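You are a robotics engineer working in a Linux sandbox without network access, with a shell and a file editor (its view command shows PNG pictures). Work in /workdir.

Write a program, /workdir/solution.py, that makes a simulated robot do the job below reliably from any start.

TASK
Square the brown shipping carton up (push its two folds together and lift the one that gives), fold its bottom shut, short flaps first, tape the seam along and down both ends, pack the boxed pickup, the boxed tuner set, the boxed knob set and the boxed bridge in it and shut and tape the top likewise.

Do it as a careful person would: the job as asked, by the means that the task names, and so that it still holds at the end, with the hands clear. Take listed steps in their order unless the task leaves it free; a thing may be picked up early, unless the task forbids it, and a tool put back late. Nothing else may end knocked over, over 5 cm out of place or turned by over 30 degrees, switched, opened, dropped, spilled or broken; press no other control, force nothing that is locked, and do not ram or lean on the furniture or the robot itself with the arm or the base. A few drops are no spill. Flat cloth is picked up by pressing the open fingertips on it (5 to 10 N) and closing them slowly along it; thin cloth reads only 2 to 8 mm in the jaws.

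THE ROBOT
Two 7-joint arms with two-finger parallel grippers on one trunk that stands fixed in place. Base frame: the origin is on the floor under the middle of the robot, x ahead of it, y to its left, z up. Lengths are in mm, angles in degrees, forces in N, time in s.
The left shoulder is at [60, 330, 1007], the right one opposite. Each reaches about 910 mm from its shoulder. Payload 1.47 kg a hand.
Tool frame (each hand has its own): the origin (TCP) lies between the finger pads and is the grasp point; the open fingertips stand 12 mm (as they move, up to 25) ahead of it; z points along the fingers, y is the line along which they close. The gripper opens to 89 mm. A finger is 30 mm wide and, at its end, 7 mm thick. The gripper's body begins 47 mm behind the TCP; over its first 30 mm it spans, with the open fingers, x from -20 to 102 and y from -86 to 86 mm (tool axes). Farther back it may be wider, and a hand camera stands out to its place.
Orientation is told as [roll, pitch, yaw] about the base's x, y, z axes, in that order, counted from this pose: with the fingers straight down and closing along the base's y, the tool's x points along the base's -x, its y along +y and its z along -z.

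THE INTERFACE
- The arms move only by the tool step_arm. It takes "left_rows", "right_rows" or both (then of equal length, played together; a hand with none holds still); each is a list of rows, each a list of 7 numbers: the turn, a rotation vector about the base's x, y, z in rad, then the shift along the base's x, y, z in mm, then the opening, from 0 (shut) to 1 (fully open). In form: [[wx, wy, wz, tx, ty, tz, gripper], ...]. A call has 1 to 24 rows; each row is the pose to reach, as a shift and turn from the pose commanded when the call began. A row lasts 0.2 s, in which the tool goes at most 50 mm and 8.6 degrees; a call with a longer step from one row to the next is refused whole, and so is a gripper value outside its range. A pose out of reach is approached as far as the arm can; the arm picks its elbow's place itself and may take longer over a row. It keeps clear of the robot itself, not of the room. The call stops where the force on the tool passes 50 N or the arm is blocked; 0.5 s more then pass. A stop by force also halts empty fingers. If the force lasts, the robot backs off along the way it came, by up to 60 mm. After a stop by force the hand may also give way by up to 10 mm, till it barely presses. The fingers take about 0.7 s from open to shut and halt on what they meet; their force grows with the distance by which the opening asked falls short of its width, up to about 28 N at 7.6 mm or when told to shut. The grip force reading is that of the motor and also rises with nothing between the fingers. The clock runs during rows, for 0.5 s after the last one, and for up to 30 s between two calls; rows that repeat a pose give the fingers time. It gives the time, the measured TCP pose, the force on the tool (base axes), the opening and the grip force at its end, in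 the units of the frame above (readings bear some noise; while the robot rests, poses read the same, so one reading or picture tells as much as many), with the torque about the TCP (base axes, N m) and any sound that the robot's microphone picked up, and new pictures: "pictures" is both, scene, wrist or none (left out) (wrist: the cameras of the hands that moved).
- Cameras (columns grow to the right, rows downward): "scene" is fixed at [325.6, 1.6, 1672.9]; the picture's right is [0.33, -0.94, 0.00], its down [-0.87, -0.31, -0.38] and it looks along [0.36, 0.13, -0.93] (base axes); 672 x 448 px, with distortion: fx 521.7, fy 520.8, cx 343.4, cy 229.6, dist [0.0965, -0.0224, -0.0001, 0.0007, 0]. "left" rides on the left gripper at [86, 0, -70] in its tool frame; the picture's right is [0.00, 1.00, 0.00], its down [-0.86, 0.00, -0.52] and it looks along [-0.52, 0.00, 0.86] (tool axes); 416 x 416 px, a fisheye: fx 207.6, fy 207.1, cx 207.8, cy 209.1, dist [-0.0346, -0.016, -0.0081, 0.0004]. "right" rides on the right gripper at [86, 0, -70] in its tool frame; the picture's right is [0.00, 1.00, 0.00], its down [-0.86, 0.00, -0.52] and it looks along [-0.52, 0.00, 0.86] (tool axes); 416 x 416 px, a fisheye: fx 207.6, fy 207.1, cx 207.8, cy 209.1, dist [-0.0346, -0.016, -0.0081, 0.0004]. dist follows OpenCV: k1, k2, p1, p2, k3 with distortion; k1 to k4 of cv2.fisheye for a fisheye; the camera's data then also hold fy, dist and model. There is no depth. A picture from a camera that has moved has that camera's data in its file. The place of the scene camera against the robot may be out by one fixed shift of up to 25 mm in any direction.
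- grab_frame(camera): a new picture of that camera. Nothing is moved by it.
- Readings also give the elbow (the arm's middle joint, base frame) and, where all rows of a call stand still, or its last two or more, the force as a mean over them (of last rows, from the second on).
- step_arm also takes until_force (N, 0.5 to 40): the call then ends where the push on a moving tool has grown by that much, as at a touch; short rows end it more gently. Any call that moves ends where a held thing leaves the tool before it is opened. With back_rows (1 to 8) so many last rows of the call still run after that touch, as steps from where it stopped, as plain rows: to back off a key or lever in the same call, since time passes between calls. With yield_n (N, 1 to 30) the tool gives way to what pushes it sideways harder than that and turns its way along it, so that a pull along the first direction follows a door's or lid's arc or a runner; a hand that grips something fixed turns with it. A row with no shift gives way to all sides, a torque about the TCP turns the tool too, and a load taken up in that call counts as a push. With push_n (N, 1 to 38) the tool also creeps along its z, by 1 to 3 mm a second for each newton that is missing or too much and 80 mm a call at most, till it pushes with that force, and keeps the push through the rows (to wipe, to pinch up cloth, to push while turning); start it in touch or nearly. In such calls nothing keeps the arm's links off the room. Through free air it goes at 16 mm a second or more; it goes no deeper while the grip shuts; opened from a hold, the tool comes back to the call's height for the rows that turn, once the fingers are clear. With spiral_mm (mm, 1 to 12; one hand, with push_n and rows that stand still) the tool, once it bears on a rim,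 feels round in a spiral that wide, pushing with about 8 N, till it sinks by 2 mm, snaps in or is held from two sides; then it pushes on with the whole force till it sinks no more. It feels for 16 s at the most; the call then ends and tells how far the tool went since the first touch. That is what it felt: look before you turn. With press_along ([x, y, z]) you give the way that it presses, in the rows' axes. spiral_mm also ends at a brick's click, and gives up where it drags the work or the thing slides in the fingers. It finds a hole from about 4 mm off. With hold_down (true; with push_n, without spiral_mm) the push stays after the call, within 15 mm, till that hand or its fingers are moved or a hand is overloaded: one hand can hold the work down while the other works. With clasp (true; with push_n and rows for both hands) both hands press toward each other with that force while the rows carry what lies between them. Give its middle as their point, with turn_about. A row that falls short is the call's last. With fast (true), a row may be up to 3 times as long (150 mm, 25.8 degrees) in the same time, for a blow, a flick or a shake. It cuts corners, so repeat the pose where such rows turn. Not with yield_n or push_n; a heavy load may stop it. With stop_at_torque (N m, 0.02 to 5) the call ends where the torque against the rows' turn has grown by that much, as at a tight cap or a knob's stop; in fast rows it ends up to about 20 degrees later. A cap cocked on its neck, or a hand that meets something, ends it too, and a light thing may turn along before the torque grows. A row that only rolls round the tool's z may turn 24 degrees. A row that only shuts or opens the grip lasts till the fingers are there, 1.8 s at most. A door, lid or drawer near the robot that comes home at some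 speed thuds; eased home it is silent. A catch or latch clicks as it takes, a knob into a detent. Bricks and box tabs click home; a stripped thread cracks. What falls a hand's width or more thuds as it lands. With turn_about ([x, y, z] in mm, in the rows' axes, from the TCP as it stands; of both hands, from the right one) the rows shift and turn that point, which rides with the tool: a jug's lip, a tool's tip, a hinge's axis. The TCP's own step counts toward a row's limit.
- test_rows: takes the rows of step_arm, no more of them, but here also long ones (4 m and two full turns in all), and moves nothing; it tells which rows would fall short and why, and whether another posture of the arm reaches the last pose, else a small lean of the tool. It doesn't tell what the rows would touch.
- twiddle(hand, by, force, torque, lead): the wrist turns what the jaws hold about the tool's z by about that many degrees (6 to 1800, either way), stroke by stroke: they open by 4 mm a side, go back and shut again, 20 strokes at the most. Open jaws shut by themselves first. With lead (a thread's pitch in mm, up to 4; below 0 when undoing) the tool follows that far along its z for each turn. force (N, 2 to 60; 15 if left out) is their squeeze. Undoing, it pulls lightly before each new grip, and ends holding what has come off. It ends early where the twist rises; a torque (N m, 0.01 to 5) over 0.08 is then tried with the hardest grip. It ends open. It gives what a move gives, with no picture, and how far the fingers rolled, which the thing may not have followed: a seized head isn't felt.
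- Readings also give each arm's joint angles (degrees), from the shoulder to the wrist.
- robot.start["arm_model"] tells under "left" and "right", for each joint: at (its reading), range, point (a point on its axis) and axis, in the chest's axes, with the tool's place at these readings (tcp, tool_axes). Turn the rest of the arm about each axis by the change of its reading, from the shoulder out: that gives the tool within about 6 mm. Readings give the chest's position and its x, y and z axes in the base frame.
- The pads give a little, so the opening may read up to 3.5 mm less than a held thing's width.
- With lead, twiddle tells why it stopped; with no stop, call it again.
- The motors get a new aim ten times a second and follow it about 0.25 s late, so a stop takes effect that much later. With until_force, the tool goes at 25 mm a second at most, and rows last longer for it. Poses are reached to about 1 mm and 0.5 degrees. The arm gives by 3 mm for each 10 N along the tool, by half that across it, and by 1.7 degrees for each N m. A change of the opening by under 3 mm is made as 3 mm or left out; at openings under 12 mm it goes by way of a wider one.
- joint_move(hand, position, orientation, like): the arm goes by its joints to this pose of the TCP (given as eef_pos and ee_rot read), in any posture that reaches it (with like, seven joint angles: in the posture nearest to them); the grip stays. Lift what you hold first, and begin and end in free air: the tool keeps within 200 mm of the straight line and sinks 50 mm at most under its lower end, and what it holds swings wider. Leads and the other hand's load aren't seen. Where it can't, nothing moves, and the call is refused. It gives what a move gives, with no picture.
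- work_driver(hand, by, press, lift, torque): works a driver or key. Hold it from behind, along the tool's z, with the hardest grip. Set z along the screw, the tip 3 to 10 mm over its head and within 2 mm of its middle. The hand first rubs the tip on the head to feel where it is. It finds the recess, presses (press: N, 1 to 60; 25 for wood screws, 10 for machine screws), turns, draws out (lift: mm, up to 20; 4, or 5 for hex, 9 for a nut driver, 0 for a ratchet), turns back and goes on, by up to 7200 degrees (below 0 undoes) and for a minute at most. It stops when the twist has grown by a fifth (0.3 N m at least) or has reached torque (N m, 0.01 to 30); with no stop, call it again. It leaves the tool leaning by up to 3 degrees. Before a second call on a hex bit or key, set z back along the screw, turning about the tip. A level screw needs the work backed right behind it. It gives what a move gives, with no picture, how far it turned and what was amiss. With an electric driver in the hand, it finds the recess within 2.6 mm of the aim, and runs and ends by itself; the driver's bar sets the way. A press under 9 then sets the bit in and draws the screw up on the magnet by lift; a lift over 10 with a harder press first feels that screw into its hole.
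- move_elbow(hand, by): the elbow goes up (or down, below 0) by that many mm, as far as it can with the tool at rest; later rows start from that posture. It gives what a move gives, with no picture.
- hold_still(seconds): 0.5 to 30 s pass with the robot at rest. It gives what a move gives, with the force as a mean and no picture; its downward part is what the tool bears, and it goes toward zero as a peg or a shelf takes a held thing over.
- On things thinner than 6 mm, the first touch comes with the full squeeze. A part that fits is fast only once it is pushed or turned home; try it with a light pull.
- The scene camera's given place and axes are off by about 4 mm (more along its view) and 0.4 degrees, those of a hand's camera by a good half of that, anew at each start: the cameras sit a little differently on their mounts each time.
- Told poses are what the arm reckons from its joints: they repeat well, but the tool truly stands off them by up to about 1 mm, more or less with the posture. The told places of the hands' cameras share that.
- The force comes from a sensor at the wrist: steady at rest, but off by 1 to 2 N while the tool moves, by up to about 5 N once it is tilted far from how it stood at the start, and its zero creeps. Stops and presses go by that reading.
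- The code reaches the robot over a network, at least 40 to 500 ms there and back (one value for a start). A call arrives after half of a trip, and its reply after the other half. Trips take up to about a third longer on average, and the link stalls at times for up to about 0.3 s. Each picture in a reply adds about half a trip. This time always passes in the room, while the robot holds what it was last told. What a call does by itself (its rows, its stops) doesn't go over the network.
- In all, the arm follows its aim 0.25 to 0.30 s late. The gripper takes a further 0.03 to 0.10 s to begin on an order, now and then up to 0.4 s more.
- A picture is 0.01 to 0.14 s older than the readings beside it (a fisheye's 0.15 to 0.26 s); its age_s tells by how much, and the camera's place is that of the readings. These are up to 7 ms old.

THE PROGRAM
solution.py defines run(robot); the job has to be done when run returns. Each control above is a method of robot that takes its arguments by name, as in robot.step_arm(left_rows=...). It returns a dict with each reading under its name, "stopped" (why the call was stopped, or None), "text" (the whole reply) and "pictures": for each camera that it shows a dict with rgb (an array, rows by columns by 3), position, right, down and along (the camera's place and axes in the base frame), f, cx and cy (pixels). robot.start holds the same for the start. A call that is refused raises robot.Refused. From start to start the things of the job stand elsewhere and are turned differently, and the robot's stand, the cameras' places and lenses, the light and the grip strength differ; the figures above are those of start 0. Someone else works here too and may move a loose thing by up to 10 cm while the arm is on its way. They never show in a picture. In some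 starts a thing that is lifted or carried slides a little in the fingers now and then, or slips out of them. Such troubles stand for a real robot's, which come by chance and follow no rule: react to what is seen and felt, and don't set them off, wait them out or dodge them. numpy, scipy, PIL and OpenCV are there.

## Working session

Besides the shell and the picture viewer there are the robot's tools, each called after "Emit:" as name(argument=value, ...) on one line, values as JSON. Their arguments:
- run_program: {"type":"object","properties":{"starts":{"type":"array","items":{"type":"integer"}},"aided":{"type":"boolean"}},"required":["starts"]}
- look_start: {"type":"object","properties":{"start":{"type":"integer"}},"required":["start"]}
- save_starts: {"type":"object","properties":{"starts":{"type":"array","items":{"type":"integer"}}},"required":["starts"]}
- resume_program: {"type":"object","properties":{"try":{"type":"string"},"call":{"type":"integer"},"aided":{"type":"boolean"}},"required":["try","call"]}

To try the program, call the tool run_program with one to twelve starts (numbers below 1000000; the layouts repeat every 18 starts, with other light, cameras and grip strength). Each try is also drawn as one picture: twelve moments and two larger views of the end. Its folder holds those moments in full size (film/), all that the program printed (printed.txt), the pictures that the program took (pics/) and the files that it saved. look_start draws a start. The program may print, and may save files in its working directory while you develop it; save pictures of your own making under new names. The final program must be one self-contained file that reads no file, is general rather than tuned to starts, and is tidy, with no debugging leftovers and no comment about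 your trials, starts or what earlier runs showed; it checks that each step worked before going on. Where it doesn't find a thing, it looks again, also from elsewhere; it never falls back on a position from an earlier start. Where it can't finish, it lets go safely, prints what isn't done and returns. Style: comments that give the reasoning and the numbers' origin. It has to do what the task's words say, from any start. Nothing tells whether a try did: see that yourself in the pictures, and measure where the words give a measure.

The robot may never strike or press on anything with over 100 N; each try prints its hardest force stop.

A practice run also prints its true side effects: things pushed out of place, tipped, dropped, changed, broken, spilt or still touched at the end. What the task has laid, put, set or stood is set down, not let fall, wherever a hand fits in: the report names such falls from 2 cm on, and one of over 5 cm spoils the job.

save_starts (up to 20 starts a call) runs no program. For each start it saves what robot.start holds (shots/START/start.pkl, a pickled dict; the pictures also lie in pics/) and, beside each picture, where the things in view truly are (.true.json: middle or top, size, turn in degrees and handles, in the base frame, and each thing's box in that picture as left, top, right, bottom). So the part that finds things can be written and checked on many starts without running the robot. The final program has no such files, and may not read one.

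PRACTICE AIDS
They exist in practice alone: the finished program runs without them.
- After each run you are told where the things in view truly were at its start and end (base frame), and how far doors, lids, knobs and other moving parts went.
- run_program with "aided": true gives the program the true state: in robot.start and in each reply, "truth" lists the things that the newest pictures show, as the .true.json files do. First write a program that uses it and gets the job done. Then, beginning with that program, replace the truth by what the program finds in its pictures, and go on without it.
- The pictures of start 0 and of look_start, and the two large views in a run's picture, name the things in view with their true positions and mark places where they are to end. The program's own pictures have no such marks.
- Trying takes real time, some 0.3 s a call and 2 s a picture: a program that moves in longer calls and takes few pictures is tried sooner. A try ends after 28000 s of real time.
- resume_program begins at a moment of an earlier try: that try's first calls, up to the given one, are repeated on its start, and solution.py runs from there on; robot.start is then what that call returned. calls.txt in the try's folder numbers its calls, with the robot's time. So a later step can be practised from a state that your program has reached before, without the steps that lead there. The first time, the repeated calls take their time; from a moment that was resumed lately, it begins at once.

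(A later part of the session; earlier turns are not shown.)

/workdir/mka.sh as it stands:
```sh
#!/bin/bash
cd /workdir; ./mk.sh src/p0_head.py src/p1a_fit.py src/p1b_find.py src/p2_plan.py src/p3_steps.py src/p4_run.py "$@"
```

```bash
cd /workdir && cat src/p1a_fit.py src/p1b_find.py
```

```text
# ------------------------------------------------------------------ pictures

class View:
    """A picture from a hand's fisheye camera.

    `hidden` holds groups of points; what lies behind any group reads NaN.
    """

    def __init__(self, picture, hidden=(), shift=0.0, cast=0.0):
        self.at = np.array(picture['position'], float) + shift
        self.R = np.column_stack([picture[axis] for axis in ('right', 'down', 'along')])
        self.focal = np.array([picture['f'], picture['fy']])
        self.middle = np.array([picture['cx'], picture['cy']])
        self.dist = [*picture['dist'][::-1], 1.0]
        # Brightness, warmth and greenness. As logarithms, light and shade change only the first.
        red, green, blue = np.log(np.asarray(picture['rgb'], np.float32) + 10).transpose(2, 0, 1)
        self.colours = np.dstack([(red + green + blue) / 3, red - blue, green - (red + blue) / 2]) - np.float32(cast)
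        self.layers = {}
        free = cv2.circle(np.zeros(red.shape, np.uint8), tuple(map(int, self.middle)), len(red) // 2, 1, -1)
        for points in hidden:
            cv2.fillConvexPoly(free, cv2.convexHull(self.pixels(points).astype(np.int32)), 0)
        self.hidden = cv2.erode(free, np.ones((5, 5), np.uint8)) == 0

    def pixels(self, points):
        local = (points - self.at) @ self.R
        off_axis = np.hypot(local[..., 0], local[..., 1]) + 1e-9
        angle = np.minimum(np.arctan2(off_axis, local[..., 2]), 1.45)     # the lens's formula turns back beyond
        return local[..., :2] * (angle * np.polyval(self.dist, angle ** 2) / off_axis)[..., None] * self.focal + self.middle

    def read(self, pixels, blur=0.7):
        if blur not in self.layers:
            self.layers[blur] = cv2.GaussianBlur(self.colours, (0, 0), blur)
            self.layers[blur][self.hidden] = np.nan
        table = np.ascontiguousarray(pixels, np.float32).reshape(len(pixels), -1, 2)
        colours = cv2.remap(self.layers[blur], table, None, cv2.INTER_LINEAR, borderValue=(np.nan,) * 3)
        return colours.reshape(*pixels.shape[:-1], 3)

    def colour(self, points):
        return self.read(self.pixels(points))

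    def contrast(self, strokes, step):
        """How clear an edge lies under each stroke (three points in a line), from 0 to 1.

        The picture is blurred to about `step` mm. Differences are averaged along a
        stroke with their sign, so that an edge counts and clutter cancels.
        """
        size = step * self.focal[0] / norm(strokes.reshape(-1, 3).mean(axis=0) - self.at)
        blur = 3.0 if size > 5 else 1.5 if size > 2.2 else 0.7
        pixels = self.pixels(strokes)
        along = pixels[..., 2:, :] - pixels[..., :1, :]
        across = along[..., ::-1] * (1, -1) * (blur + 0.6) / (np.linalg.norm(along, axis=-1, keepdims=True) + 1e-6)
        change = (self.read(pixels + across, blur) - self.read(pixels - across, blur)).mean(axis=-2)
        strength = np.linalg.norm(change * (1, 1.5, 2.5), axis=-1)
        return strength / (strength + 0.3)

    def sees(self, strokes, panels=()):
        """Which strokes are in the picture and not behind a panel (a corner and two sides)."""
        shape, strokes = strokes.shape[:-2], strokes.reshape(-1, 3, 3)
        points = strokes[:, 1]
        seen = np.isfinite(self.colour(strokes)).all(axis=(1, 2))
        for corner, a, b in panels:
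            start, way = (np.linalg.solve(np.column_stack([a, b, unit(np.cross(a, b))]), v.T)
                          for v in ((points - corner), (self.at - points)))
            share = -start[2] / (way[2] + 1e-9)
            hit = start[:2] + share * way[:2]
            seen &= ~((np.abs(start[2]) > 2.5) & (share > 0) & (share < 1) & (np.abs(hit - 0.5) < 0.49).all(axis=0))
        return seen.reshape(shape)


def hand_parts(pose):
    """Points on the parts of a hand that its own camera sees."""
    w = pose.grip * JAWS / 2
    blocks = [((-30, -56, -100), (30, 56, -48))]
    for side in (1, -1):
        blocks += [((-15, side * w, -20), (15, side * (w + 11), tip_length(pose.grip))),
                   ((-10, side * w, -60), (10, side * (38 + w), -22))]
    return [pose.p + np.array(list(itertools.product(*np.linspace(*block, 5).T))) @ pose.R.T for block in blocks]


def line(a, b, length=18):
    """Strokes along a straight edge."""
    count = max(1, round(norm(np.subtract(b, a)) / length))
    return np.linspace(a, b, 6 * count + 1)[1::2].reshape(count, 3, 3)


def circle(middle, radius, count=16):
    """Strokes round a circle in the x-y plane."""
    angles = np.linspace(0, 2 * math.pi, 3 * count, endpoint=False)
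    return (middle + radius * np.column_stack([np.cos(angles), np.sin(angles), 0 * angles])).reshape(count, 3, 3)


def borders(panels, length=18):
    return np.vstack([line(*ends, length) for corner, a, b in panels
                      for ends in ((corner, corner + a), (corner, corner + b),
                                   (corner + a, corner + a + b), (corner + b, corner + a + b))])


def faces(size):
    """The panels of a block round the origin."""
    sides = np.diag(np.array(size, float))
    return [(-sides.sum(axis=0) / 2 + far * sides[k], sides[k - 1], sides[k - 2]) for k in range(3) for far in (0, 1)]


def placed(panels, origin, R):
    return [(origin + R @ corner, R @ a, R @ b) for corner, a, b in panels]


def carried(strokes, frame, changes):
    """Strokes given in a frame (origin, axes), for each of several shifts and turns in its own axes."""
    turns = frame[1] @ Rotation.from_rotvec(np.radians(changes[:, 3:6])).as_matrix()
    moved = (strokes.reshape(-1, 3) @ turns.transpose(0, 2, 1)).reshape(-1, *strokes.shape)
    return moved + (frame[0] + changes[:, :3] @ frame[1].T)[:, None, None]


def fit(views, strokes, frame, reach, panels=(), step=4.0):
    """The frame near `frame` in which the model's strokes lie best on edges, and how well (0 to 1).

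    `reach` bounds the three shifts and the three turns. All of it is searched in
    steps of `step` mm; then the steps are halved round the best few, down to 0.3 mm.
    """
    origin, R = frame[:2]
    seen = [(view, strokes[view.sees(origin + strokes @ R.T, placed(panels, origin, R))]) for view in views]
    seen = [(view, own) for view, own in seen if len(own)]
    count = sum(len(own) for _, own in seen)
    if count < 6:
        return Pose(origin, R), 0.0
    arm = np.sqrt((strokes ** 2).sum(axis=2).mean())
    steps = step * np.repeat([1, math.degrees(1 / arm)], 3) * (np.array(reach) > 0)
    changes = np.array(list(itertools.product(*(s * np.arange(-round(r / s), round(r / s) + 1) if r else [0]
                                                for r, s in zip(reach, steps)))), float)
    neighbours = np.array(list(itertools.product(*((-1, 0, 1) if r else (0,) for r in reach))))
    while True:
        # A stroke that moves out of sight counts as much as one on no edge at all.
        scores = np.concatenate([sum(np.nan_to_num(view.contrast(carried(own, frame, part), step), nan=0.15).sum(axis=1)
                                     for view, own in seen) / count
                                 for part in np.array_split(changes, len(changes) // 1000 + 1)])
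        best = changes[np.argsort(-scores)[:16 if step > 2 else 4]]
        if step < 0.45:
            turned = Rotation.from_rotvec(np.radians(best[0, 3:])).as_matrix()
            return Pose(origin + R @ best[0, :3], R @ turned), float(scores.max())
        step, steps = step / 2, steps / 2
        changes = np.unique((best[:, None] + neighbours * steps).reshape(-1, 6).round(6), axis=0)


def fit_place(views, strokes, place, far, turned, panels=(), step=4.0):
    """As `fit`, for a thing that stands on the table."""
    pose, score = fit(views, strokes, (place.c, place.R), (far, far, 0, 0, 0, turned), panels, step)
    return Place(*pose.p, place.yaw + wrap(bearing(pose.R[:, 0]) - place.yaw)), score


def ramp(values, low, high):
    return np.clip((values - low) / (high - low), 0, 1)


class Plan:
    """What views show of an area (its corners) on the level z, as if seen from straight above."""
    CELL = 3.0

    def __init__(self, views, area, z):
        self.points = self.grid(*area) + z * Z
        colours = np.array([view.colour(self.points) for view in views])
        # Where views overlap, the one that sees the plane most finely counts most.
        weights = np.array([((view.at[2] - z) / np.linalg.norm(self.points - view.at, axis=2) ** 3) ** 2
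                            for view in views])[..., None] * np.isfinite(colours)
        self.colours = np.nansum(colours * weights, axis=0) / np.where(weights.any(axis=0), weights.sum(axis=0), np.nan)
        self.bright, self.warm, self.green = np.moveaxis(self.colours, -1, 0)

    def grid(self, low, high):
        xs, ys = (np.arange(a, b + 1, self.CELL) for a, b in zip(low, high))
        return np.stack(np.broadcast_arrays(xs[:, None], ys, 0), axis=2)

    def match(self, terms, radius, yaws, count=1):
        """The best few (place, score) for a shape.

        `terms(e, u)` lists (layer, region, weight): the layer's mean over that region
        of the shape counts so much. What no view shows counts as 0.
        """
        scores, half = [], self.CELL * math.ceil(radius / self.CELL)
        for yaw in yaws:
            e, u, _ = np.moveaxis(self.grid((-half, -half), (half, half)) @ turn(Z, yaw), -1, 0)
            scores.append(sum(cv2.filter2D(np.float32(np.nan_to_num(layer)), -1, np.float32(weight * region / region.sum()),
                                           borderType=cv2.BORDER_CONSTANT) for layer, region, weight in terms(e, u)))
        best, turned = np.max(scores, axis=0), np.argmax(scores, axis=0)
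        peaks = sorted(zip(*np.nonzero(best == ndimage.maximum_filter(best, 7))), key=lambda cell: -best[cell])
        return [(Place(*self.points[cell], yaws[turned[cell]]), float(best[cell])) for cell in peaks[:count]]

    def match_block(self, layer, long, wide, yaws, count=1):
        """As `match`, for a rectangle at whose outline a layer steps from 1 down to 0."""
        def terms(e, u):
            out = np.maximum(np.abs(e) - long / 2, np.abs(u) - wide / 2)
            return [(layer - 0.5, np.abs(out + 8 * s) < 8, s) for s in (1, -1)]
        return self.match(terms, math.hypot(long, wide) / 2 + 24, yaws, count)


# ------------------------------------------------------------------ finding things

REACHED = (180, -560), (1000, 480)      # corners of the area that the arms reach, with a margin
MAT_DEEP, MAT_WIDE = 225.0, 325.0       # half sizes
FLAPS = {'far': X, 'near': -X, 'left': Y, 'right': -Y}      # the way out through each flap's wall
# How far the upper flaps stand bent in: at first, with the short ones creased, with all creased, and taped.
OPEN, HALF_FOLDED, FOLDED, SHUT = (dict(zip(FLAPS, (short, short, long, long)))
                                   for short, long in ((0, 0), (60, 0), (88, 48), (90, 90)))
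TAPE_HALF = 24.0


def around(place, radius):
    return place.c[:2] - radius, place.c[:2] + radius


def best_of(fits, least):
    """The thing of the best (thing, score), or None if that score is under `least`."""
    thing, score = max(fits, key=lambda found: found[1], default=(None, 0))
    return thing if score > least else None


def mat_colour(view):
    """The grey mat shows a camera's colour cast: it is the coolest of the large areas before the robot."""
    colours = Plan([view], ((380, -250), (780, 200)), TABLE).colours.reshape(-1, 3)
    colours = colours[np.isfinite(colours[:, 0])]
    return np.median(colours[np.abs(colours[:, 1] - np.percentile(colours[:, 1], 20)) < 0.1], axis=0)


def find_mat(views):
    plan = Plan(views, REACHED, TABLE)
    return best_of(plan.match_block(ramp(-plan.warm, -0.28, -0.12), 2 * MAT_DEEP, 2 * MAT_WIDE, [0]), 0.15)


def find_leaflet(views, mat):
    """The middle of the line where the white leaflet stands behind the mat."""
    plans = [Plan([view], (mat.at(100, -400)[:2], mat.at(MAT_DEEP + 120, 450)[:2]), TABLE) for view in views]
    # Glare is white too, but not from every side.
    white = np.fmin.reduce([ramp(plan.bright - plan.warm, 0.15, 0.55) for plan in plans]) - 0.5
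    return best_of(plans[0].match(lambda e, u: [(white, (np.abs(u) < 200) & (np.abs(e - 12 * s) < 12), s) for s in (1, -1)],
                                  205, range(-20, 21, 2)), 0.45)


def flat_strokes():
    """The upper layer of the flat carton, its short panel towards +u: outline and slots.

    The long panel lies level, 12 mm up; the short one slopes down from it to 7.
    """
    def at(e, u):
        return e, u, float(np.interp(u, [30, FLAT_WIDE], [12, 7]))

    edges = [(at(-50, u), at(50, u)) for u in (-FLAT_WIDE, FLAT_WIDE)]
    for s in (1, -1):
        for reach, near, far in ((FLAT_DEEP, -176, 27), (FLAT_DEEP - 2, 32, 176)):
            corners = [at(s * 51, near), at(s * reach, near), at(s * reach, far), at(s * 51, far)]
            edges += zip(corners, corners[1:])
    return np.vstack([line(*edge) for edge in edges])


def find_flat(views, area, last=None):
    """The flat carton, with u towards its short upper panel."""
    plan = Plan(views, area, TABLE + 10)
    blocks = plan.match_block(ramp(plan.warm, 0.12, 0.28), 2 * FLAT_DEEP, 2 * FLAT_WIDE, range(-90, 90, 4), 2)
    guesses = [Place(*rough.c[:2], TABLE, wrap(rough.yaw + half)) for rough, _ in blocks for half in (0, 180)]
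    return best_of((fit_place(views, flat_strokes(), guess, 12, 4) for guess in guesses + [last] if guess), 0.36)


def flap_panel(name, angle, up=1):
    """A flap of the standing carton, bent in by `angle`; `up` is -1 for those underneath."""
    out = FLAPS[name]
    hinge, rise, long, half = ((SHORT_HINGE, SHORT_RISE, SHORT_FLAP, 72) if out[0]
                               else (LONG_HINGE, LONG_RISE, LONG_FLAP, 102))
    along = half * np.cross(Z, out)
    return hinge * out + up * rise * Z - along, 2 * along, long * (up * cos(angle) * Z - sin(angle) * out)


def carton_panels(carton, angles):
    """Walls and flaps of the standing carton, with the upper flaps at these angles."""
    walls = faces(2 * np.array([HALF_LONG, HALF_WIDE, HALF_HIGH + 1]))[:4]
    under = [flap_panel(name, 0, -1) for name in FLAPS if carton.c[2] > UPRIGHT + 1]
    return walls + under + [flap_panel(name, angle) for name, angle in angles.items()]


def find_carton(views, last, states):
    """(place, state) of the standing carton, its flaps being about as in one of these states.

    Shifted along a wall, half of the edges still match. So it is not only sought
    near its last place but also, more coarsely, as far as someone may have moved it.
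    """
    fits = []
    for state in states:
        panels = carton_panels(last, state)
        rough, _ = fit_place(views, borders(panels, 45), last, 110, 16, panels, step=9)
        for guess in (last, rough) if rough.off(last) > 10 else (last,):
            place, score = fit_place(views, borders(panels), guess, 16, 6, panels)
            fits.append(((place, state), score))
    return best_of(fits, 0.28)


def flap_angle(views, carton, angles, name):
    """How far a flap is bent in: where every view shows its free edges, and board within them."""
    others = placed(carton_panels(carton, {k: a for k, a in angles.items() if k != name}), carton.c, carton.R)
    tried = np.arange(-16, 100, 2)
    panels = placed([flap_panel(name, angle) for angle in tried], carton.c, carton.R)
    edges = np.array([np.vstack([line(c + up, c + up + along, 12), line(c + 0.3 * up, c + up, 10),
                                 line(c + along + 0.3 * up, c + along + up, 10)]) for c, along, up in panels])
    face = np.array([np.vstack([line(c + k * up, c + k * up + along, 12) for k in (0.6, 0.85)]) for c, along, up in panels])
    scores = 1.0
    for view in views:
        bright, warm, _ = np.moveaxis(view.colour(face[:, :, 1]), -1, 0)
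        scores *= np.where(view.sees(edges, others), view.contrast(edges, 1.5), 0.3).mean(axis=1)
        scores *= np.where(view.sees(face, others), ramp(warm, 0.1, 0.25) * ramp(bright, -1.5, -1.2), 1).mean(axis=1)
    # Edges behind the carton can line up by chance, so a surprise has to be clearly better.
    return int(tried[np.argmax(np.nan_to_num(scores) ** (1 / len(views)) + 0.06 * (np.abs(tried - angles[name]) < 15))])


def tape_shows(views, start, end, across):
    """Whether both edges of a strip of tape run all the way from `start` to `end`, within 10 mm."""
    edges = np.array([[line(start, end, 16) + (off + s * TAPE_HALF) * across for s in (1, -1)] for off in range(-10, 11)])
    # Glare or a finger may spoil one view or one edge, but hardly all at the same place.
    contrasts = np.nan_to_num([view.contrast(edges, 1.5) for view in views])
    return contrasts[:, contrasts.mean(axis=(0, 2, 3)).argmax()].max(axis=(0, 1)).min() > 0.25


def gun_strokes():
    """The lying gun (u is the roll's side): rim of the roll, ring round its red hub, roller and handle."""
    return np.vstack([roll_strokes(16) + HUB * (1, -1, -1), circle(ROLLER * (1, -1, 0) + 27 * Z, ROLLER_RADIUS, 6),
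                      *(line((HANDLE_END + 6, u, 8), (18, u, 8), 10) for u in (-HANDLE_HALF, HANDLE_HALF))])


def roll_strokes(count):
    return np.vstack([circle(np.zeros(3), radius, count) for radius in (36, 38, ROLL_RADIUS - 0.5)])


def find_gun(views, area, last=None):
    plan = Plan(views, area, TABLE + 48)
    red = ramp(-plan.green, 0.08, 0.2)

    def terms(e, u):
        hub = np.hypot(e - ROLL[0], u + ROLL[1])
        handle = np.maximum(np.abs(e + 47) - 65, np.abs(u) - HANDLE_HALF)
        return [(red, (hub < 35) | (handle < 0), 1), (red, (np.abs(hub - 46) < 7) | (np.abs(handle - 12) < 6), -1)]

    guesses = [rough.raised(TABLE + GUN_HALF) for rough, _ in plan.match(terms, 150, range(-180, 180, 5))]
    return best_of((fit_place(views, gun_strokes(), guess, 9, 6, step=3) for guess in guesses + [last] if guess), 0.58)


def box_strokes(size, printed):
    """A box's edges and, on its printed top, the white stripe and the round logo."""
    long, wide, high = size
    strokes = [borders(faces(size)[:4], 12)]
    if printed:
        strokes += [line((-long / 2, wide / 4, high / 2), (long / 2, wide / 4, high / 2), 12),
                    circle((0.32 * wide - long / 2, -wide / 8, high / 2), wide / 4, 10)]
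    return np.vstack(strokes)


def inks(colours):
    """How far colours (against the mat's) are those of the blue, the red and the green box, from 0 to 1."""
    _, warm, green = np.moveaxis(colours, -1, 0)
    return {'pickup': ramp(-warm, 0.2, 0.4), 'tuner set': ramp(-green, 0.08, 0.2),
            'knob set': ramp(green - 0.3 * np.abs(warm), 0.06, 0.16)}


def ink(colours, name):
    """1 where colours are those of this box, -1 where they are another's."""
    bright, warm, _ = np.moveaxis(colours, -1, 0)
    black = ramp(-bright, 0, 0.3) * ramp(-warm, -0.3, -0.1)        # shadows are dark too, but warm
    shown = inks(colours)
    own, others = shown.pop(name, black), np.max([*shown.values()], axis=0)
    return own * (1 - others) - others


def dyed(views, box):
    """How clearly a box's ink shows on any of its faces, since glare may wash one out. The black box shows none."""
    shares = np.linspace(0.25, 0.75, 5)
    points = np.array([[corner + i * a + j * b for i in shares for j in shares]
                       for corner, a, b in placed(faces(box.size), box.c, box.R)])
    shown = {name: np.nan_to_num(part).mean(axis=-1).max()
             for name, part in inks(np.array([view.colour(points) for view in views])).items()}
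    return ramp(shown[box.name], 0, 0.5) if box.name in shown else 1 - ramp(max(shown.values()), 0.5, 1)


def marked(views, box):
    """How clearly the stripe and the logo stand out from a box's top. A plain top tells half as much."""
    long, wide, high = box.size
    along = np.linspace(-1, 1, 8)
    parts = ([box.at((0.125 + 0.275 * e) * long, u * wide, high / 2) for e in along for u in (-0.3, -0.15, 0, 0.15)],
             [box.at(0.42 * e * long, u * wide, high / 2) for e in along for u in (0.33, 0.42)],
             box.c + circle((0.32 * wide - long / 2, -wide / 8, high / 2), wide / 6, 4).reshape(-1, 3) @ box.R.T)
    ground, stripe, logo = (np.ma.masked_invalid([view.colour(np.array(part)) for view in views]).mean(axis=1) for part in parts)
    clearness = (np.minimum(stripe, logo) - ground)[:, 0] / 0.4 if box.printed else ink(ground, box.name) / 2
    return np.clip(clearness.filled(0).max(), 0, 1)


def fit_box(views, rough, far, turned):
    """(box, score) near a rough guess. Edges alone would not tell one box from another, or from a shadow."""
    place, score = fit_place(views, box_strokes(rough.size, rough.printed), rough, far, turned, faces(rough.size), 2.5)
    box = rough.at_place(place)
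    return box, 0.7 * score + 0.2 * dyed(views, box) + 0.1 * marked(views, box)


def find_box(views, area, name, gun, last, tumbled, least):
    """A box that lies with its printed top up or, if it may have tumbled, on any long face."""
    long, wide, high = BOXES[name][0]

    def terms(e, u):
        top = (np.abs(e) < long / 2) & (np.abs(u) < wide / 2)
        logo = np.hypot(e - 0.32 * wide + long / 2, u + wide / 8) < wide / 4
        return [(light, top & (u > wide / 4), 0.3), (light, logo, 0.3),
                (ink(plan.colours, name) - 0.6 * light, top & (u < wide / 4) & ~logo, 1)]

    plan = Plan(views, area, TABLE + high)
    light = np.tanh((plan.bright - ndimage.gaussian_filter(np.nan_to_num(plan.bright), 5)) / 0.25)
    guesses = [Box(name, (long, wide, high), True, place.raised(TABLE + high / 2))
               for place, _ in plan.match(terms, 57, range(-180, 180, 12), 5)]
    for size in ((long, wide, high), (long, high, wide)) if tumbled else ():
        plan = Plan(views, area, TABLE + size[2])
        guesses += [Box(name, size, False, place.raised(TABLE + size[2] / 2))
                    for place, _ in plan.match_block(ink(plan.colours, name), *size[:2], range(0, 180, 12), 3)]
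    # The gun's red handle and round hub look much like a box's print.
    taken = [*gun_outline(gun), gun.at(ROLL[0], -ROLL[1])] if gun else []
    guesses = [guess for guess in guesses if all(norm(guess.c - point) > 33 for point in taken)]
    return best_of((fit_box(views, guess, 10, 12) for guess in guesses + [last] if guess), least)


def hand_strokes():
    """The open fingers' outline and the double rim of the gripper's body, in the tool frame."""
    edges = []
    for s in (1, -1):
        edges += [line((-12.9, s * 44.4, -20), (-12.9, s * 44.4, 6), 7), line((-10, s * 44.4, 10.1), (10, s * 44.4, 10.1), 7),
                  line((14, s * 46, 12.3), (14, s * 50, 12.3)), line((14, s * 53.2, 7), (14, s * 54.5, -12), 7)]
        edges += [line((33, 0, z), (33, s * 30, z - 0.7), 15) for z in (-50.1, -51.5)]
    return np.vstack(edges)


class Eyes:
    """The two hand cameras. They come much closer to the work than the scene camera does."""

    def __init__(self, robot, arms):
        self.robot, self.arms = robot, arms
        self.mount = dict.fromkeys(HANDS, np.zeros(3))      # a camera's true place against its told one, in the tool frame
        self.cast = dict.fromkeys(HANDS, 0.0)

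    def picture(self, hand):
        reply = self.robot.grab_frame(camera=hand)
        self.arms.now = {**self.arms.now, **reply}
        return reply['pictures'][hand]

    def view(self, hand, hide=(), picture=None):
        picture = picture or self.picture(hand)
        own = self.arms.pose(hand)
        hidden = [*hand_parts(own), hand_outline(self.arms.pose(OTHER[hand])), *hide]
        return View(picture, hidden, own.R @ self.mount[hand], self.cast[hand])

    def views(self, hide=()):
        return [self.view(hand, hide) for hand in HANDS]

    def calibrate(self, hand):
        """Each camera sits a few mm off its told place; where its own open fingers appear shows by how much."""
        picture = self.picture(hand)
        pose = self.arms.pose(hand)
        seen, score = fit([View(picture)], hand_strokes(), pose, (9, 9, 9, 0, 0, 0), step=1.5)
        if score < 0.5:
            raise Trouble('the %s camera does not show its fingers' % hand)
        self.mount[hand], self.cast[hand] = (pose.p - seen.p) @ pose.R, 0.0
        self.cast[hand] = mat_colour(self.view(hand, picture=picture))

    def gun_seat(self, last):
        """The gun's pose in the right tool frame, from its roll just under the camera, or None.

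        It may have swung about the pads, and slid along its handle or out towards the fingertips.
        The picture hardly tells that last slide from a swing, so it has to match clearly better.
        """
        picture = self.picture('right')
        hand = self.arms.pose('right')
        views = [View(picture, hand_parts(hand), hand.R @ self.mount['right'])]
        origin, R = hand.p + hand.R @ last.p, hand.R @ last.R

        def slid(along, out):
            pose, score = fit(views, roll_strokes(24) + HUB, (origin + R @ (along, 0, out), R), (9, 2, 0, 0, 14, 0), step=2)
            return pose, score - 0.04 * (out > 0)

        rough = best_of([slid(along, 0) for along in (0, -15, 15, 30, 45, 60)] + [slid(0, out) for out in (7, 14, 21, 28)], 0.42)
        if not rough:
            return None
        hub, _ = fit(views, roll_strokes(24), (rough.p + rough.R @ HUB, rough.R), (1, 1, 1, 0, 1, 0), step=1)
        return Pose((hub.p - hub.R @ HUB - hand.p) @ hand.R, hand.R.T @ hub.R)
```

```bash
cd /workdir && ./mka.sh && cp solution.py tmp/final_v3.py && wc -l solution.py && grep -nE "open\(|truth|pickle|json|_log|TODO|debug|start [0-9]|layout|trial" solution.py; python3 -m pyflakes solution.py 2>&1 | head; awk 'length>140' solution.py | wc -l; md5sum solution.py
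```

```text
built
2131 solution.py
python3.13: No module named pyflakes
0
39be34513948ff37c4fc39af9dd9e8c8  solution.py
```

Emit:
run_program(starts=[512,513,514,515,516,517,518,519,520,521,522,523])

```text
start 512: the program ran to its end; ended at 720 s after 371 calls; force stops 0; side effects: none; picture: runs/073_start512/film.png
truly, at the start (base frame, mm): boxed pickup middle [607.0, 270.0, 758.0], turned 168.0 degrees; brown shipping carton inside top [520.0, 70.0, 818.0], turned -90.0 degrees; boxed tuner set middle [745.0, 176.0, 757.0], turned 96.0 degrees; boxed knob set middle [805.0, 0.0, 755.0], turned -123.0 degrees; boxed bridge middle [798.0, -123.0, 754.0], turned 63.0 degrees; brown shipping carton back bottom flap middle [476.0, -80.0, 751.0], turned to 0.0 degrees (shut 90.0, open 0.0); brown shipping carton left bottom flap middle [480.0, 100.0, 748.0], turned to 0.0 degrees (shut 90.0, open 0.0); brown shipping carton back wall middle [565.0, -80.0, 751.0], turned to 178.0 degrees (shut 90.0, open 0.0); red tape gun middle [563.0, -282.0, 769.0], turned 0.0 degrees; brown shipping carton front bottom flap middle [476.0, 70.0, 742.0], turned to 0.0 degrees (shut 90.0, open 0.0); brown shipping carton left wall middle [565.0, 100.0, 748.0], turned to 2.0 degrees (shut 90.0, open 0.0); brown shipping carton back top flap middle [654.0, -80.0, 751.0], turned to 0.0 degrees (shut 90.0, open 0.0); brown shipping carton left top flap middle [650.0, 100.0, 748.0], turned to 0.0 degrees (shut 90.0, open 0.0); brown shipping carton front top flap middle [654.0, 70.0, 742.0], turned to 0.0 degrees (shut 90.0, open 0.0)
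truly, at the end (base frame, mm): brown shipping carton middle [512.0, 114.0, 792.0], turned -7.0 degrees; brown shipping carton right top flap middle [573.0, 27.0, 839.0], turned to 89.7 degrees (shut 90.0, open 0.0); brown shipping carton back top flap middle [502.0, -1.0, 843.0], turned to 90.0 degrees (shut 90.0, open 0.0); brown shipping carton right wall middle [611.0, 24.0, 792.0], turned to 88.1 degrees (shut 90.0, open 0.0); brown shipping carton left top flap middle [437.0, 47.0, 839.0], turned to 89.7 degrees (shut 90.0, open 0.0); brown shipping carton left wall middle [399.0, 51.0, 792.0], turned to 88.1 degrees (shut 90.0, open 0.0); brown shipping carton front top flap middle [507.0, 76.0, 843.0], turned to 90.0 degrees (shut 90.0, open 0.0); brown shipping carton back wall middle [497.0, -39.0, 792.0], turned to 91.9 degrees (shut 90.0, open 0.0); red tape gun middle [563.0, -281.0, 769.0], turned 0.0 degrees; carton leaflet middle [954.0, -20.0, 873.0], turned -90.0 degrees
truly, parts that move: brown shipping carton back bottom flap turns from 90 (shut) to 0 (open) degrees: 0 at the start, -0.7 to 90.3 on the way, 90 at the end; brown shipping carton left bottom flap turns from 90 (shut) to 0 (open) degrees: 0 at the start, 0 to 123.8 on the way, 89.7 at the end; brown shipping carton back wall turns from 90 (shut) to 0 (open) degrees: 178 at the start, 45 to 178 on the way, 91.9 at the end; brown shipping carton front bottom flap turns from 90 (shut) to 0 (open) degrees: 0 at the start, -1 to 90.3 on the way, 90 at the end; brown shipping carton left wall turns from 90 (shut) to 0 (open) degrees: 2 at the start, 2 to 135 on the way, 88.1 at the end; brown shipping carton back top flap turns from 90 (shut) to 0 (open) degrees: 0 at the start, -1.5 to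 90.1 on the way, 90 at the end; brown shipping carton left top flap turns from 90 (shut) to 0 (open) degrees: 0 at the start, 0 to 109 on the way, 89.7 at the end; brown shipping carton front top flap turns from 90 (shut) to 0 (open) degrees: 0 at the start, 0 to 90 on the way, 90 at the end

start 513: the program ran to its end; ended at 718 s after 400 calls; force stops 0; side effects: none; picture: runs/073_start513/film.png
truly, at the start (base frame, mm): brown shipping carton middle [493.0, 23.0, 742.0], turned -104.0 degrees; boxed pickup middle [624.0, 225.0, 758.0], turned -115.0 degrees; brown shipping carton inside top [450.0, 33.0, 818.0], turned -104.0 degrees; boxed tuner set middle [712.0, 43.0, 757.0], turned -86.0 degrees; boxed knob set middle [693.0, -93.0, 755.0], turned 67.0 degrees; boxed bridge middle [708.0, -205.0, 754.0], turned -69.0 degrees; wound copper coil middle [605.0, 400.0, 746.0], turned -90.0 degrees; flat ceramic magnet middle [655.0, 400.0, 743.0], turned -90.0 degrees; steel pole piece middle [811.0, 352.0, 756.0], turned -90.0 degrees; steel pole piece middle [811.0, 384.0, 756.0], turned -90.0 degrees; brass baseplate middle [620.0, 530.0, 749.0], turned -90.0 degrees; brown shipping carton left wall middle [500.0, 52.0, 748.0], turned to 2.0 degrees (shut 90.0, open 0.0); steel pole piece middle [843.0, 352.0, 756.0], turned -90.0 degrees; brown shipping carton left top flap middle [583.0, 32.0, 748.0], turned to 0.0 degrees (shut 90.0, open 0.0); steel pole piece middle [843.0, 384.0, 756.0], turned -90.0 degrees; brown shipping carton left bottom flap middle [417.0, 72.0, 748.0], turned to 0.0 degrees (shut 90.0, open 0.0)
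truly, at the end (base frame, mm): brown shipping carton middle [501.0, 118.0, 792.0], turned -8.0 degrees; brown shipping carton right top flap middle [561.0, 31.0, 839.0], turned to 90.0 degrees (shut 90.0, open 0.0); brown shipping carton back top flap middle [491.0, 3.0, 843.0], turned to 90.3 degrees (shut 90.0, open 0.0); brown shipping carton right wall middle [599.0, 27.0, 792.0], turned to 87.8 degrees (shut 90.0, open 0.0); brown shipping carton left top flap middle [425.0, 53.0, 839.0], turned to 90.0 degrees (shut 90.0, open 0.0); brown shipping carton left wall middle [387.0, 56.0, 792.0], turned to 87.8 degrees (shut 90.0, open 0.0); brown shipping carton front top flap middle [496.0, 80.0, 843.0], turned to 90.3 degrees (shut 90.0, open 0.0); brown shipping carton back wall middle [485.0, -35.0, 792.0], turned to 92.2 degrees (shut 90.0, open 0.0); carton leaflet middle [889.0, -58.0, 873.0], turned -92.0 degrees; red tape gun middle [504.0, -346.0, 769.0], turned 0.0 degrees
truly, parts that move: brown shipping carton left wall turns from 90 (shut) to 0 (open) degrees: 2 at the start, 2 to 135 on the way, 87.8 at the end; brown shipping carton left top flap turns from 90 (shut) to 0 (open) degrees: 0 at the start, 0 to 109.1 on the way, 90 at the end; brown shipping carton left bottom flap turns from 90 (shut) to 0 (open) degrees: 0 at the start, 0 to 123.9 on the way, 89.7 at the end; brown shipping carton front bottom flap turns from 90 (shut) to 0 (open) degrees: 0 at the start, -0.4 to 90.3 on the way, 90 at the end; brown shipping carton front top flap turns from 90 (shut) to 0 (open) degrees: 0 at the start, -1.5 to 90.3 on the way, 90.3 at the end; brown shipping carton back top flap turns from 90 (shut) to 0 (open) degrees: 0 at the start, -1.5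 to 90.3 on the way, 90.3 at the end; brown shipping carton right top flap turns from 90 (shut) to 0 (open) degrees: -0 at the start, -0 to 110.3 on the way, 90 at the end; brown shipping carton back wall turns from 90 (shut) to 0 (open) degrees: 178 at the start, 45 to 178 on the way, 92.2 at the end
Trying to pack the knob set: the knob set left the right hand.
Trying to pack the knob set: the knob set left the right hand.
Trying to tape the top: the gun has slid in the jaws.
Letting go: the right hand fell short of its pose.
Letting go: the right hand fell short of its pose.

start 514: the program ran to its end; ended at 635 s after 365 calls; force stops 0; side effects: none; picture: runs/073_start514/film.png
truly, at the start (base frame, mm): brown shipping carton middle [486.0, -2.0, 742.0], turned -81.0 degrees; boxed pickup middle [724.0, 174.0, 758.0], turned 34.0 degrees; brown shipping carton inside top [442.0, -9.0, 818.0], turned -81.0 degrees; boxed tuner set middle [726.0, 24.0, 757.0], turned 28.0 degrees; boxed knob set middle [686.0, -97.0, 755.0], turned -83.0 degrees; boxed bridge middle [721.0, -213.0, 754.0], turned -50.0 degrees; brown shipping carton back bottom flap middle [421.0, -164.0, 751.0], turned to 0.0 degrees (shut 90.0, open 0.0); wound copper coil middle [605.0, 350.0, 746.0], turned -90.0 degrees; brown shipping carton back wall middle [509.0, -151.0, 751.0], turned to 178.0 degrees (shut 90.0, open 0.0); brown shipping carton left wall middle [481.0, 27.0, 748.0], turned to 2.0 degrees (shut 90.0, open 0.0); brown shipping carton left top flap middle [565.0, 40.0, 748.0], turned to 0.0 degrees (shut 90.0, open 0.0); flat ceramic magnet middle [655.0, 350.0, 743.0], turned -90.0 degrees; brown shipping carton left bottom flap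 middle [397.0, 14.0, 748.0], turned to 0.0 degrees (shut 90.0, open 0.0); brown shipping carton front top flap middle [573.0, 11.0, 742.0], turned to 0.0 degrees (shut 90.0, open 0.0); brown shipping carton back top flap middle [597.0, -137.0, 751.0], turned to 0.0 degrees (shut 90.0, open 0.0); brown shipping carton front bottom flap middle [398.0, -16.0, 742.0], turned to 0.0 degrees (shut 90.0, open 0.0)
truly, at the end (base frame, mm): brown shipping carton middle [504.0, 127.0, 792.0], turned -7.0 degrees; brown shipping carton right top flap middle [565.0, 41.0, 839.0], turned to 89.8 degrees (shut 90.0, open 0.0); brown shipping carton back top flap middle [495.0, 12.0, 843.0], turned to 90.0 degrees (shut 90.0, open 0.0); brown shipping carton left top flap middle [429.0, 61.0, 839.0], turned to 89.8 degrees (shut 90.0, open 0.0); brown shipping carton right wall middle [603.0, 37.0, 792.0], turned to 87.9 degrees (shut 90.0, open 0.0); brown shipping carton left wall middle [391.0, 64.0, 792.0], turned to 87.9 degrees (shut 90.0, open 0.0); brown shipping carton front top flap middle [500.0, 89.0, 843.0], turned to 90.1 degrees (shut 90.0, open 0.0); brown shipping carton back wall middle [490.0, -26.0, 792.0], turned to 92.1 degrees (shut 90.0, open 0.0); carton leaflet middle [937.0, -31.0, 873.0], turned -101.0 degrees; red tape gun middle [563.0, -371.0, 769.0], turned 6.0 degrees; wound copper coil middle [605.0, 350.0, 746.0], turned -90.0 degrees; steel pole piece middle [811.0, 302.0, 756.0], turned -90.0 degrees; flat ceramic magnet middle [655.0, 350.0, 743.0], turned -90.0 degrees
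truly, parts that move: brown shipping carton back bottom flap turns from 90 (shut) to 0 (open) degrees: 0 at the start, -0.1 to 90.3 on the way, 90 at the end; brown shipping carton back wall turns from 90 (shut) to 0 (open) degrees: 178 at the start, 45 to 178 on the way, 92.1 at the end; brown shipping carton left wall turns from 90 (shut) to 0 (open) degrees: 2 at the start, 2 to 135 on the way, 87.9 at the end; brown shipping carton left top flap turns from 90 (shut) to 0 (open) degrees: 0 at the start, 0 to 109.7 on the way, 89.8 at the end; brown shipping carton left bottom flap turns from 90 (shut) to 0 (open) degrees: 0 at the start, 0 to 123.7 on the way, 89.7 at the end; brown shipping carton front top flap turns from 90 (shut) to 0 (open) degrees: 0 at the start, -1.1 to 90.1 on the way, 90.1 at the end; brown shipping carton back top flap turns from 90 (shut) to 0 (open) degrees: 0 at the start, -1.5 to 90 on the way, 90 at the end; brown shipping carton front bottom flap turns from 90 (shut) to 0 (open) degrees: 0 at the start, 0 to 90.3 on the way, 90 at the end
Trying to pack the tuner set: the tuner set left the left hand.

start 515: the program ran to its end; ended at 674 s after 367 calls; force stops 0; side effects: none; picture: runs/073_start515/film.png
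truly, at the start (base frame, mm): brown shipping carton middle [552.0, -31.0, 742.0], turned -83.0 degrees; boxed pickup middle [640.0, 157.0, 758.0], turned 39.0 degrees; brown shipping carton inside top [508.0, -37.0, 818.0], turned -83.0 degrees; boxed tuner set middle [772.0, 50.0, 757.0], turned 0.0 degrees; boxed knob set middle [758.0, -42.0, 755.0], turned 152.0 degrees; boxed bridge middle [770.0, -293.0, 754.0], turned 107.0 degrees; wound copper coil middle [655.0, 350.0, 746.0], turned -90.0 degrees; flat ceramic magnet middle [705.0, 350.0, 743.0], turned -90.0 degrees; brown shipping carton left top flap middle [632.0, 10.0, 748.0], turned to 0.0 degrees (shut 90.0, open 0.0); brown shipping carton back bottom flap middle [484.0, -191.0, 751.0], turned to 0.0 degrees (shut 90.0, open 0.0); brown shipping carton left wall middle [548.0, -1.0, 748.0], turned to 2.0 degrees (shut 90.0, open 0.0); brown shipping carton front top flap middle [640.0, -20.0, 742.0], turned to 0.0 degrees (shut 90.0, open 0.0); brown shipping carton back wall middle [572.0, -180.0, 751.0], turned to 178.0 degrees (shut 90.0, open 0.0); brown shipping carton left bottom flap middle [464.0, -12.0, 748.0], turned to 0.0 degrees (shut 90.0, open 0.0); steel pole piece middle [861.0, 302.0, 756.0], turned -90.0 degrees; red tape gun middle [556.0, -345.0, 769.0], turned -8.0 degrees
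truly, at the end (base frame, mm): brown shipping carton middle [518.0, 47.0, 792.0], turned -12.0 degrees; brown shipping carton right top flap middle [571.0, -44.0, 839.0], turned to 89.7 degrees (shut 90.0, open 0.0); brown shipping carton back top flap middle [499.0, -66.0, 843.0], turned to 90.0 degrees (shut 90.0, open 0.0); brown shipping carton right wall middle [609.0, -51.0, 792.0], turned to 88.0 degrees (shut 90.0, open 0.0); brown shipping carton left top flap middle [437.0, -12.0, 839.0], turned to 89.7 degrees (shut 90.0, open 0.0); brown shipping carton left wall middle [400.0, -6.0, 792.0], turned to 88.0 degrees (shut 90.0, open 0.0); brown shipping carton front top flap middle [510.0, 10.0, 843.0], turned to 90.0 degrees (shut 90.0, open 0.0); brown shipping carton back wall middle [491.0, -104.0, 792.0], turned to 92.0 degrees (shut 90.0, open 0.0); red tape gun middle [554.0, -345.0, 769.0], turned -7.0 degrees; carton leaflet middle [967.0, -101.0, 873.0], turned -82.0 degrees
truly, parts that move: brown shipping carton left top flap turns from 90 (shut) to 0 (open) degrees: 0 at the start, 0 to 110.3 on the way, 89.7 at the end; brown shipping carton back bottom flap turns from 90 (shut) to 0 (open) degrees: 0 at the start, -1.5 to 90.3 on the way, 90 at the end; brown shipping carton left wall turns from 90 (shut) to 0 (open) degrees: 2 at the start, 2 to 135 on the way, 88 at the end; brown shipping carton front top flap turns from 90 (shut) to 0 (open) degrees: 0 at the start, -1.3 to 90 on the way, 90 at the end; brown shipping carton back wall turns from 90 (shut) to 0 (open) degrees: 178 at the start, 45 to 178 on the way, 92 at the end; brown shipping carton left bottom flap turns from 90 (shut) to 0 (open) degrees: 0 at the start, 0 to 122.4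 on the way, 89.7 at the end; brown shipping carton front bottom flap turns from 90 (shut) to 0 (open) degrees: 0 at the start, -1.5 to 90.3 on the way, 90 at the end; brown shipping carton back top flap turns from 90 (shut) to 0 (open) degrees: 0 at the start, -1.4 to 90 on the way, 90 at the end
Trying to pack the pickup: the pickup is no longer where it was.

start 516: the program ran to its end; ended at 721 s after 413 calls; force stops 0; side effects: order bridge was dropped, not set down; boxed bridge was let fall 9 cm into its place; picture: runs/073_start516/film.png
truly, at the start (base frame, mm): boxed pickup middle [462.0, 179.0, 758.0], turned -64.0 degrees; brown shipping carton inside top [469.0, 3.0, 818.0], turned -91.0 degrees; boxed tuner set middle [742.0, 54.0, 757.0], turned -7.0 degrees; boxed knob set middle [764.0, 165.0, 755.0], turned -137.0 degrees; boxed bridge middle [778.0, -106.0, 754.0], turned 68.0 degrees; brown shipping carton back bottom flap middle [422.0, -146.0, 751.0], turned to 0.0 degrees (shut 90.0, open 0.0); brown shipping carton back wall middle [511.0, -148.0, 751.0], turned to 178.0 degrees (shut 90.0, open 0.0); brown shipping carton back top flap middle [600.0, -149.0, 751.0], turned to 0.0 degrees (shut 90.0, open 0.0); brown shipping carton front bottom flap middle [425.0, 4.0, 742.0], turned to 0.0 degrees (shut 90.0, open 0.0); brown shipping carton left bottom flap middle [429.0, 34.0, 748.0], turned to 0.0 degrees (shut 90.0, open 0.0); brown shipping carton left wall middle [514.0, 32.0, 748.0], turned to 2.0 degrees (shut 90.0, open 0.0); brown shipping carton front top flap middle [602.0, 1.0, 742.0], turned to 0.0 degrees (shut 90.0, open 0.0); red tape gun middle [599.0, -379.0, 769.0], turned 1.0 degrees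; brown shipping carton left top flap middle [599.0, 31.0, 748.0], turned to 0.0 degrees (shut 90.0, open 0.0); wound copper coil middle [605.0, 350.0, 746.0], turned -90.0 degrees; flat ceramic magnet middle [655.0, 350.0, 743.0], turned -90.0 degrees
truly, at the end (base frame, mm): brown shipping carton middle [507.0, 55.0, 792.0], turned -13.0 degrees; boxed pickup middle [438.0, -13.0, 765.0], turned -178.0 degrees; brown shipping carton inside top [490.0, -20.0, 748.0], turned -13.0 degrees; boxed tuner set middle [546.0, -32.0, 764.0], turned 169.0 degrees; boxed knob set middle [558.0, -36.0, 796.0], turned 168.0 degrees; boxed bridge middle [656.0, -112.0, 764.0], turned 79.0 degrees; brown shipping carton back top flap middle [478.0, -97.0, 881.0], turned to -0.7 degrees (shut 90.0, open 0.0); brown shipping carton front top flap middle [507.0, 55.0, 881.0], turned to 0.2 degrees (shut 90.0, open 0.0); brown shipping carton back wall middle [478.0, -96.0, 792.0], turned to 92.3 degrees (shut 90.0, open 0.0); brown shipping carton left top flap middle [388.0, 3.0, 877.0], turned to 0.1 degrees (shut 90.0, open 0.0); brown shipping carton right top flap middle [596.0, -44.0, 877.0], turned to 0.8 degrees (shut 90.0, open 0.0); red tape gun middle [597.0, -376.0, 769.0], turned 1.0 degrees; wound copper coil middle [605.0, 350.0, 746.0], turned -90.0 degrees; flat ceramic magnet middle [655.0, 350.0, 743.0], turned -90.0 degrees; brown shipping carton left wall middle [388.0, 3.0, 792.0], turned to 87.7 degrees (shut 90.0, open 0.0); brown shipping carton back bottom flap middle [487.0, -59.0, 742.0], turned to 90.2 degrees (shut 90.0, open 0.0)
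truly, parts that move: brown shipping carton back bottom flap turns from 90 (shut) to 0 (open) degrees: 0 at the start, -1.2 to 90.3 on the way, 90.2 at the end; brown shipping carton back wall turns from 90 (shut) to 0 (open) degrees: 178 at the start, 45 to 178 on the way, 92.3 at the end; brown shipping carton back top flap turns from 90 (shut) to 0 (open) degrees: 0 at the start, -0.7 to 2 on the way, -0.7 at the end; brown shipping carton front bottom flap turns from 90 (shut) to 0 (open) degrees: 0 at the start, -2 to 90.3 on the way, 90.2 at the end; brown shipping carton left bottom flap turns from 90 (shut) to 0 (open) degrees: 0 at the start, 0 to 124.8 on the way, 89.9 at the end; brown shipping carton left wall turns from 90 (shut) to 0 (open) degrees: 2 at the start, 2 to 135 on the way, 87.7 at the end; brown shipping carton front top flap turns from 90 (shut) to 0 (open) degrees: 0 at the start, 0 to 2.4 on the way, 0.2 at the end; brown shipping carton left top flap turns from 90 (shut) to 0 (open) degrees: 0 at the start, 0 to 0.1 on the way, 0.1 at the end
Trying to pack the tuner set: the tuner set is no longer where it was.
Trying to pack the tuner set: the tuner set left the left hand.
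Trying to pack the bridge: the bridge left the right hand.
Trying to pack the bridge: not to be seen: bridge.
Trying to pack the bridge: not to be seen: bridge.
Trying to pack the bridge: not to be seen: bridge.
Trying to pack the bridge: not to be seen: bridge.
Trying to pack the bridge: not to be seen: bridge.
Trying to pack the bridge: not to be seen: bridge.
Trying to pack the bridge: not to be seen: bridge.
Stopped: eight tries to pack the bridge failed. Not done: pack the bridge; fold the short top flaps; fold the long top flaps; tape the top; put the gun back.

start 517: the program ran to its end; ended at 602 s after 340 calls; force stops 0; side effects: none; picture: runs/073_start517/film.png
truly, at the start (base frame, mm): boxed pickup middle [668.0, 209.0, 758.0], turned -90.0 degrees; brown shipping carton inside top [437.0, 99.0, 818.0], turned -95.0 degrees; boxed tuner set middle [670.0, 69.0, 757.0], turned -102.0 degrees; boxed knob set middle [658.0, -58.0, 755.0], turned 115.0 degrees; boxed bridge middle [736.0, -169.0, 754.0], turned 46.0 degrees; brown shipping carton back wall middle [469.0, -54.0, 751.0], turned to 178.0 degrees (shut 90.0, open 0.0); brown shipping carton back bottom flap middle [381.0, -47.0, 751.0], turned to 0.0 degrees (shut 90.0, open 0.0); brown shipping carton back top flap middle [558.0, -61.0, 751.0], turned to 0.0 degrees (shut 90.0, open 0.0); red tape gun middle [544.0, -301.0, 769.0], turned -1.0 degrees; brown shipping carton left bottom flap middle [400.0, 133.0, 748.0], turned to 0.0 degrees (shut 90.0, open 0.0); brown shipping carton front bottom flap middle [393.0, 103.0, 742.0], turned to 0.0 degrees (shut 90.0, open 0.0); brown shipping carton left wall middle [484.0, 125.0, 748.0], turned to 2.0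 degrees (shut 90.0, open 0.0); brown shipping carton front top flap middle [570.0, 88.0, 742.0], turned to 0.0 degrees (shut 90.0, open 0.0); brown shipping carton left top flap middle [569.0, 118.0, 748.0], turned to 0.0 degrees (shut 90.0, open 0.0); wound copper coil middle [605.0, 400.0, 746.0], turned -90.0 degrees
truly, at the end (base frame, mm): brown shipping carton middle [458.0, 147.0, 792.0], turned -6.0 degrees; brown shipping carton right top flap middle [520.0, 63.0, 839.0], turned to 90.0 degrees (shut 90.0, open 0.0); brown shipping carton back top flap middle [449.0, 31.0, 843.0], turned to 90.3 degrees (shut 90.0, open 0.0); brown shipping carton right wall middle [558.0, 59.0, 792.0], turned to 89.0 degrees (shut 90.0, open 0.0); brown shipping carton left top flap middle [383.0, 77.0, 839.0], turned to 90.0 degrees (shut 90.0, open 0.0); brown shipping carton left wall middle [345.0, 81.0, 792.0], turned to 89.0 degrees (shut 90.0, open 0.0); brown shipping carton front top flap middle [454.0, 109.0, 843.0], turned to 90.3 degrees (shut 90.0, open 0.0); brown shipping carton back wall middle [445.0, -7.0, 792.0], turned to 91.0 degrees (shut 90.0, open 0.0); red tape gun middle [543.0, -301.0, 769.0], turned -1.0 degrees; carton leaflet middle [938.0, -94.0, 873.0], turned -83.0 degrees
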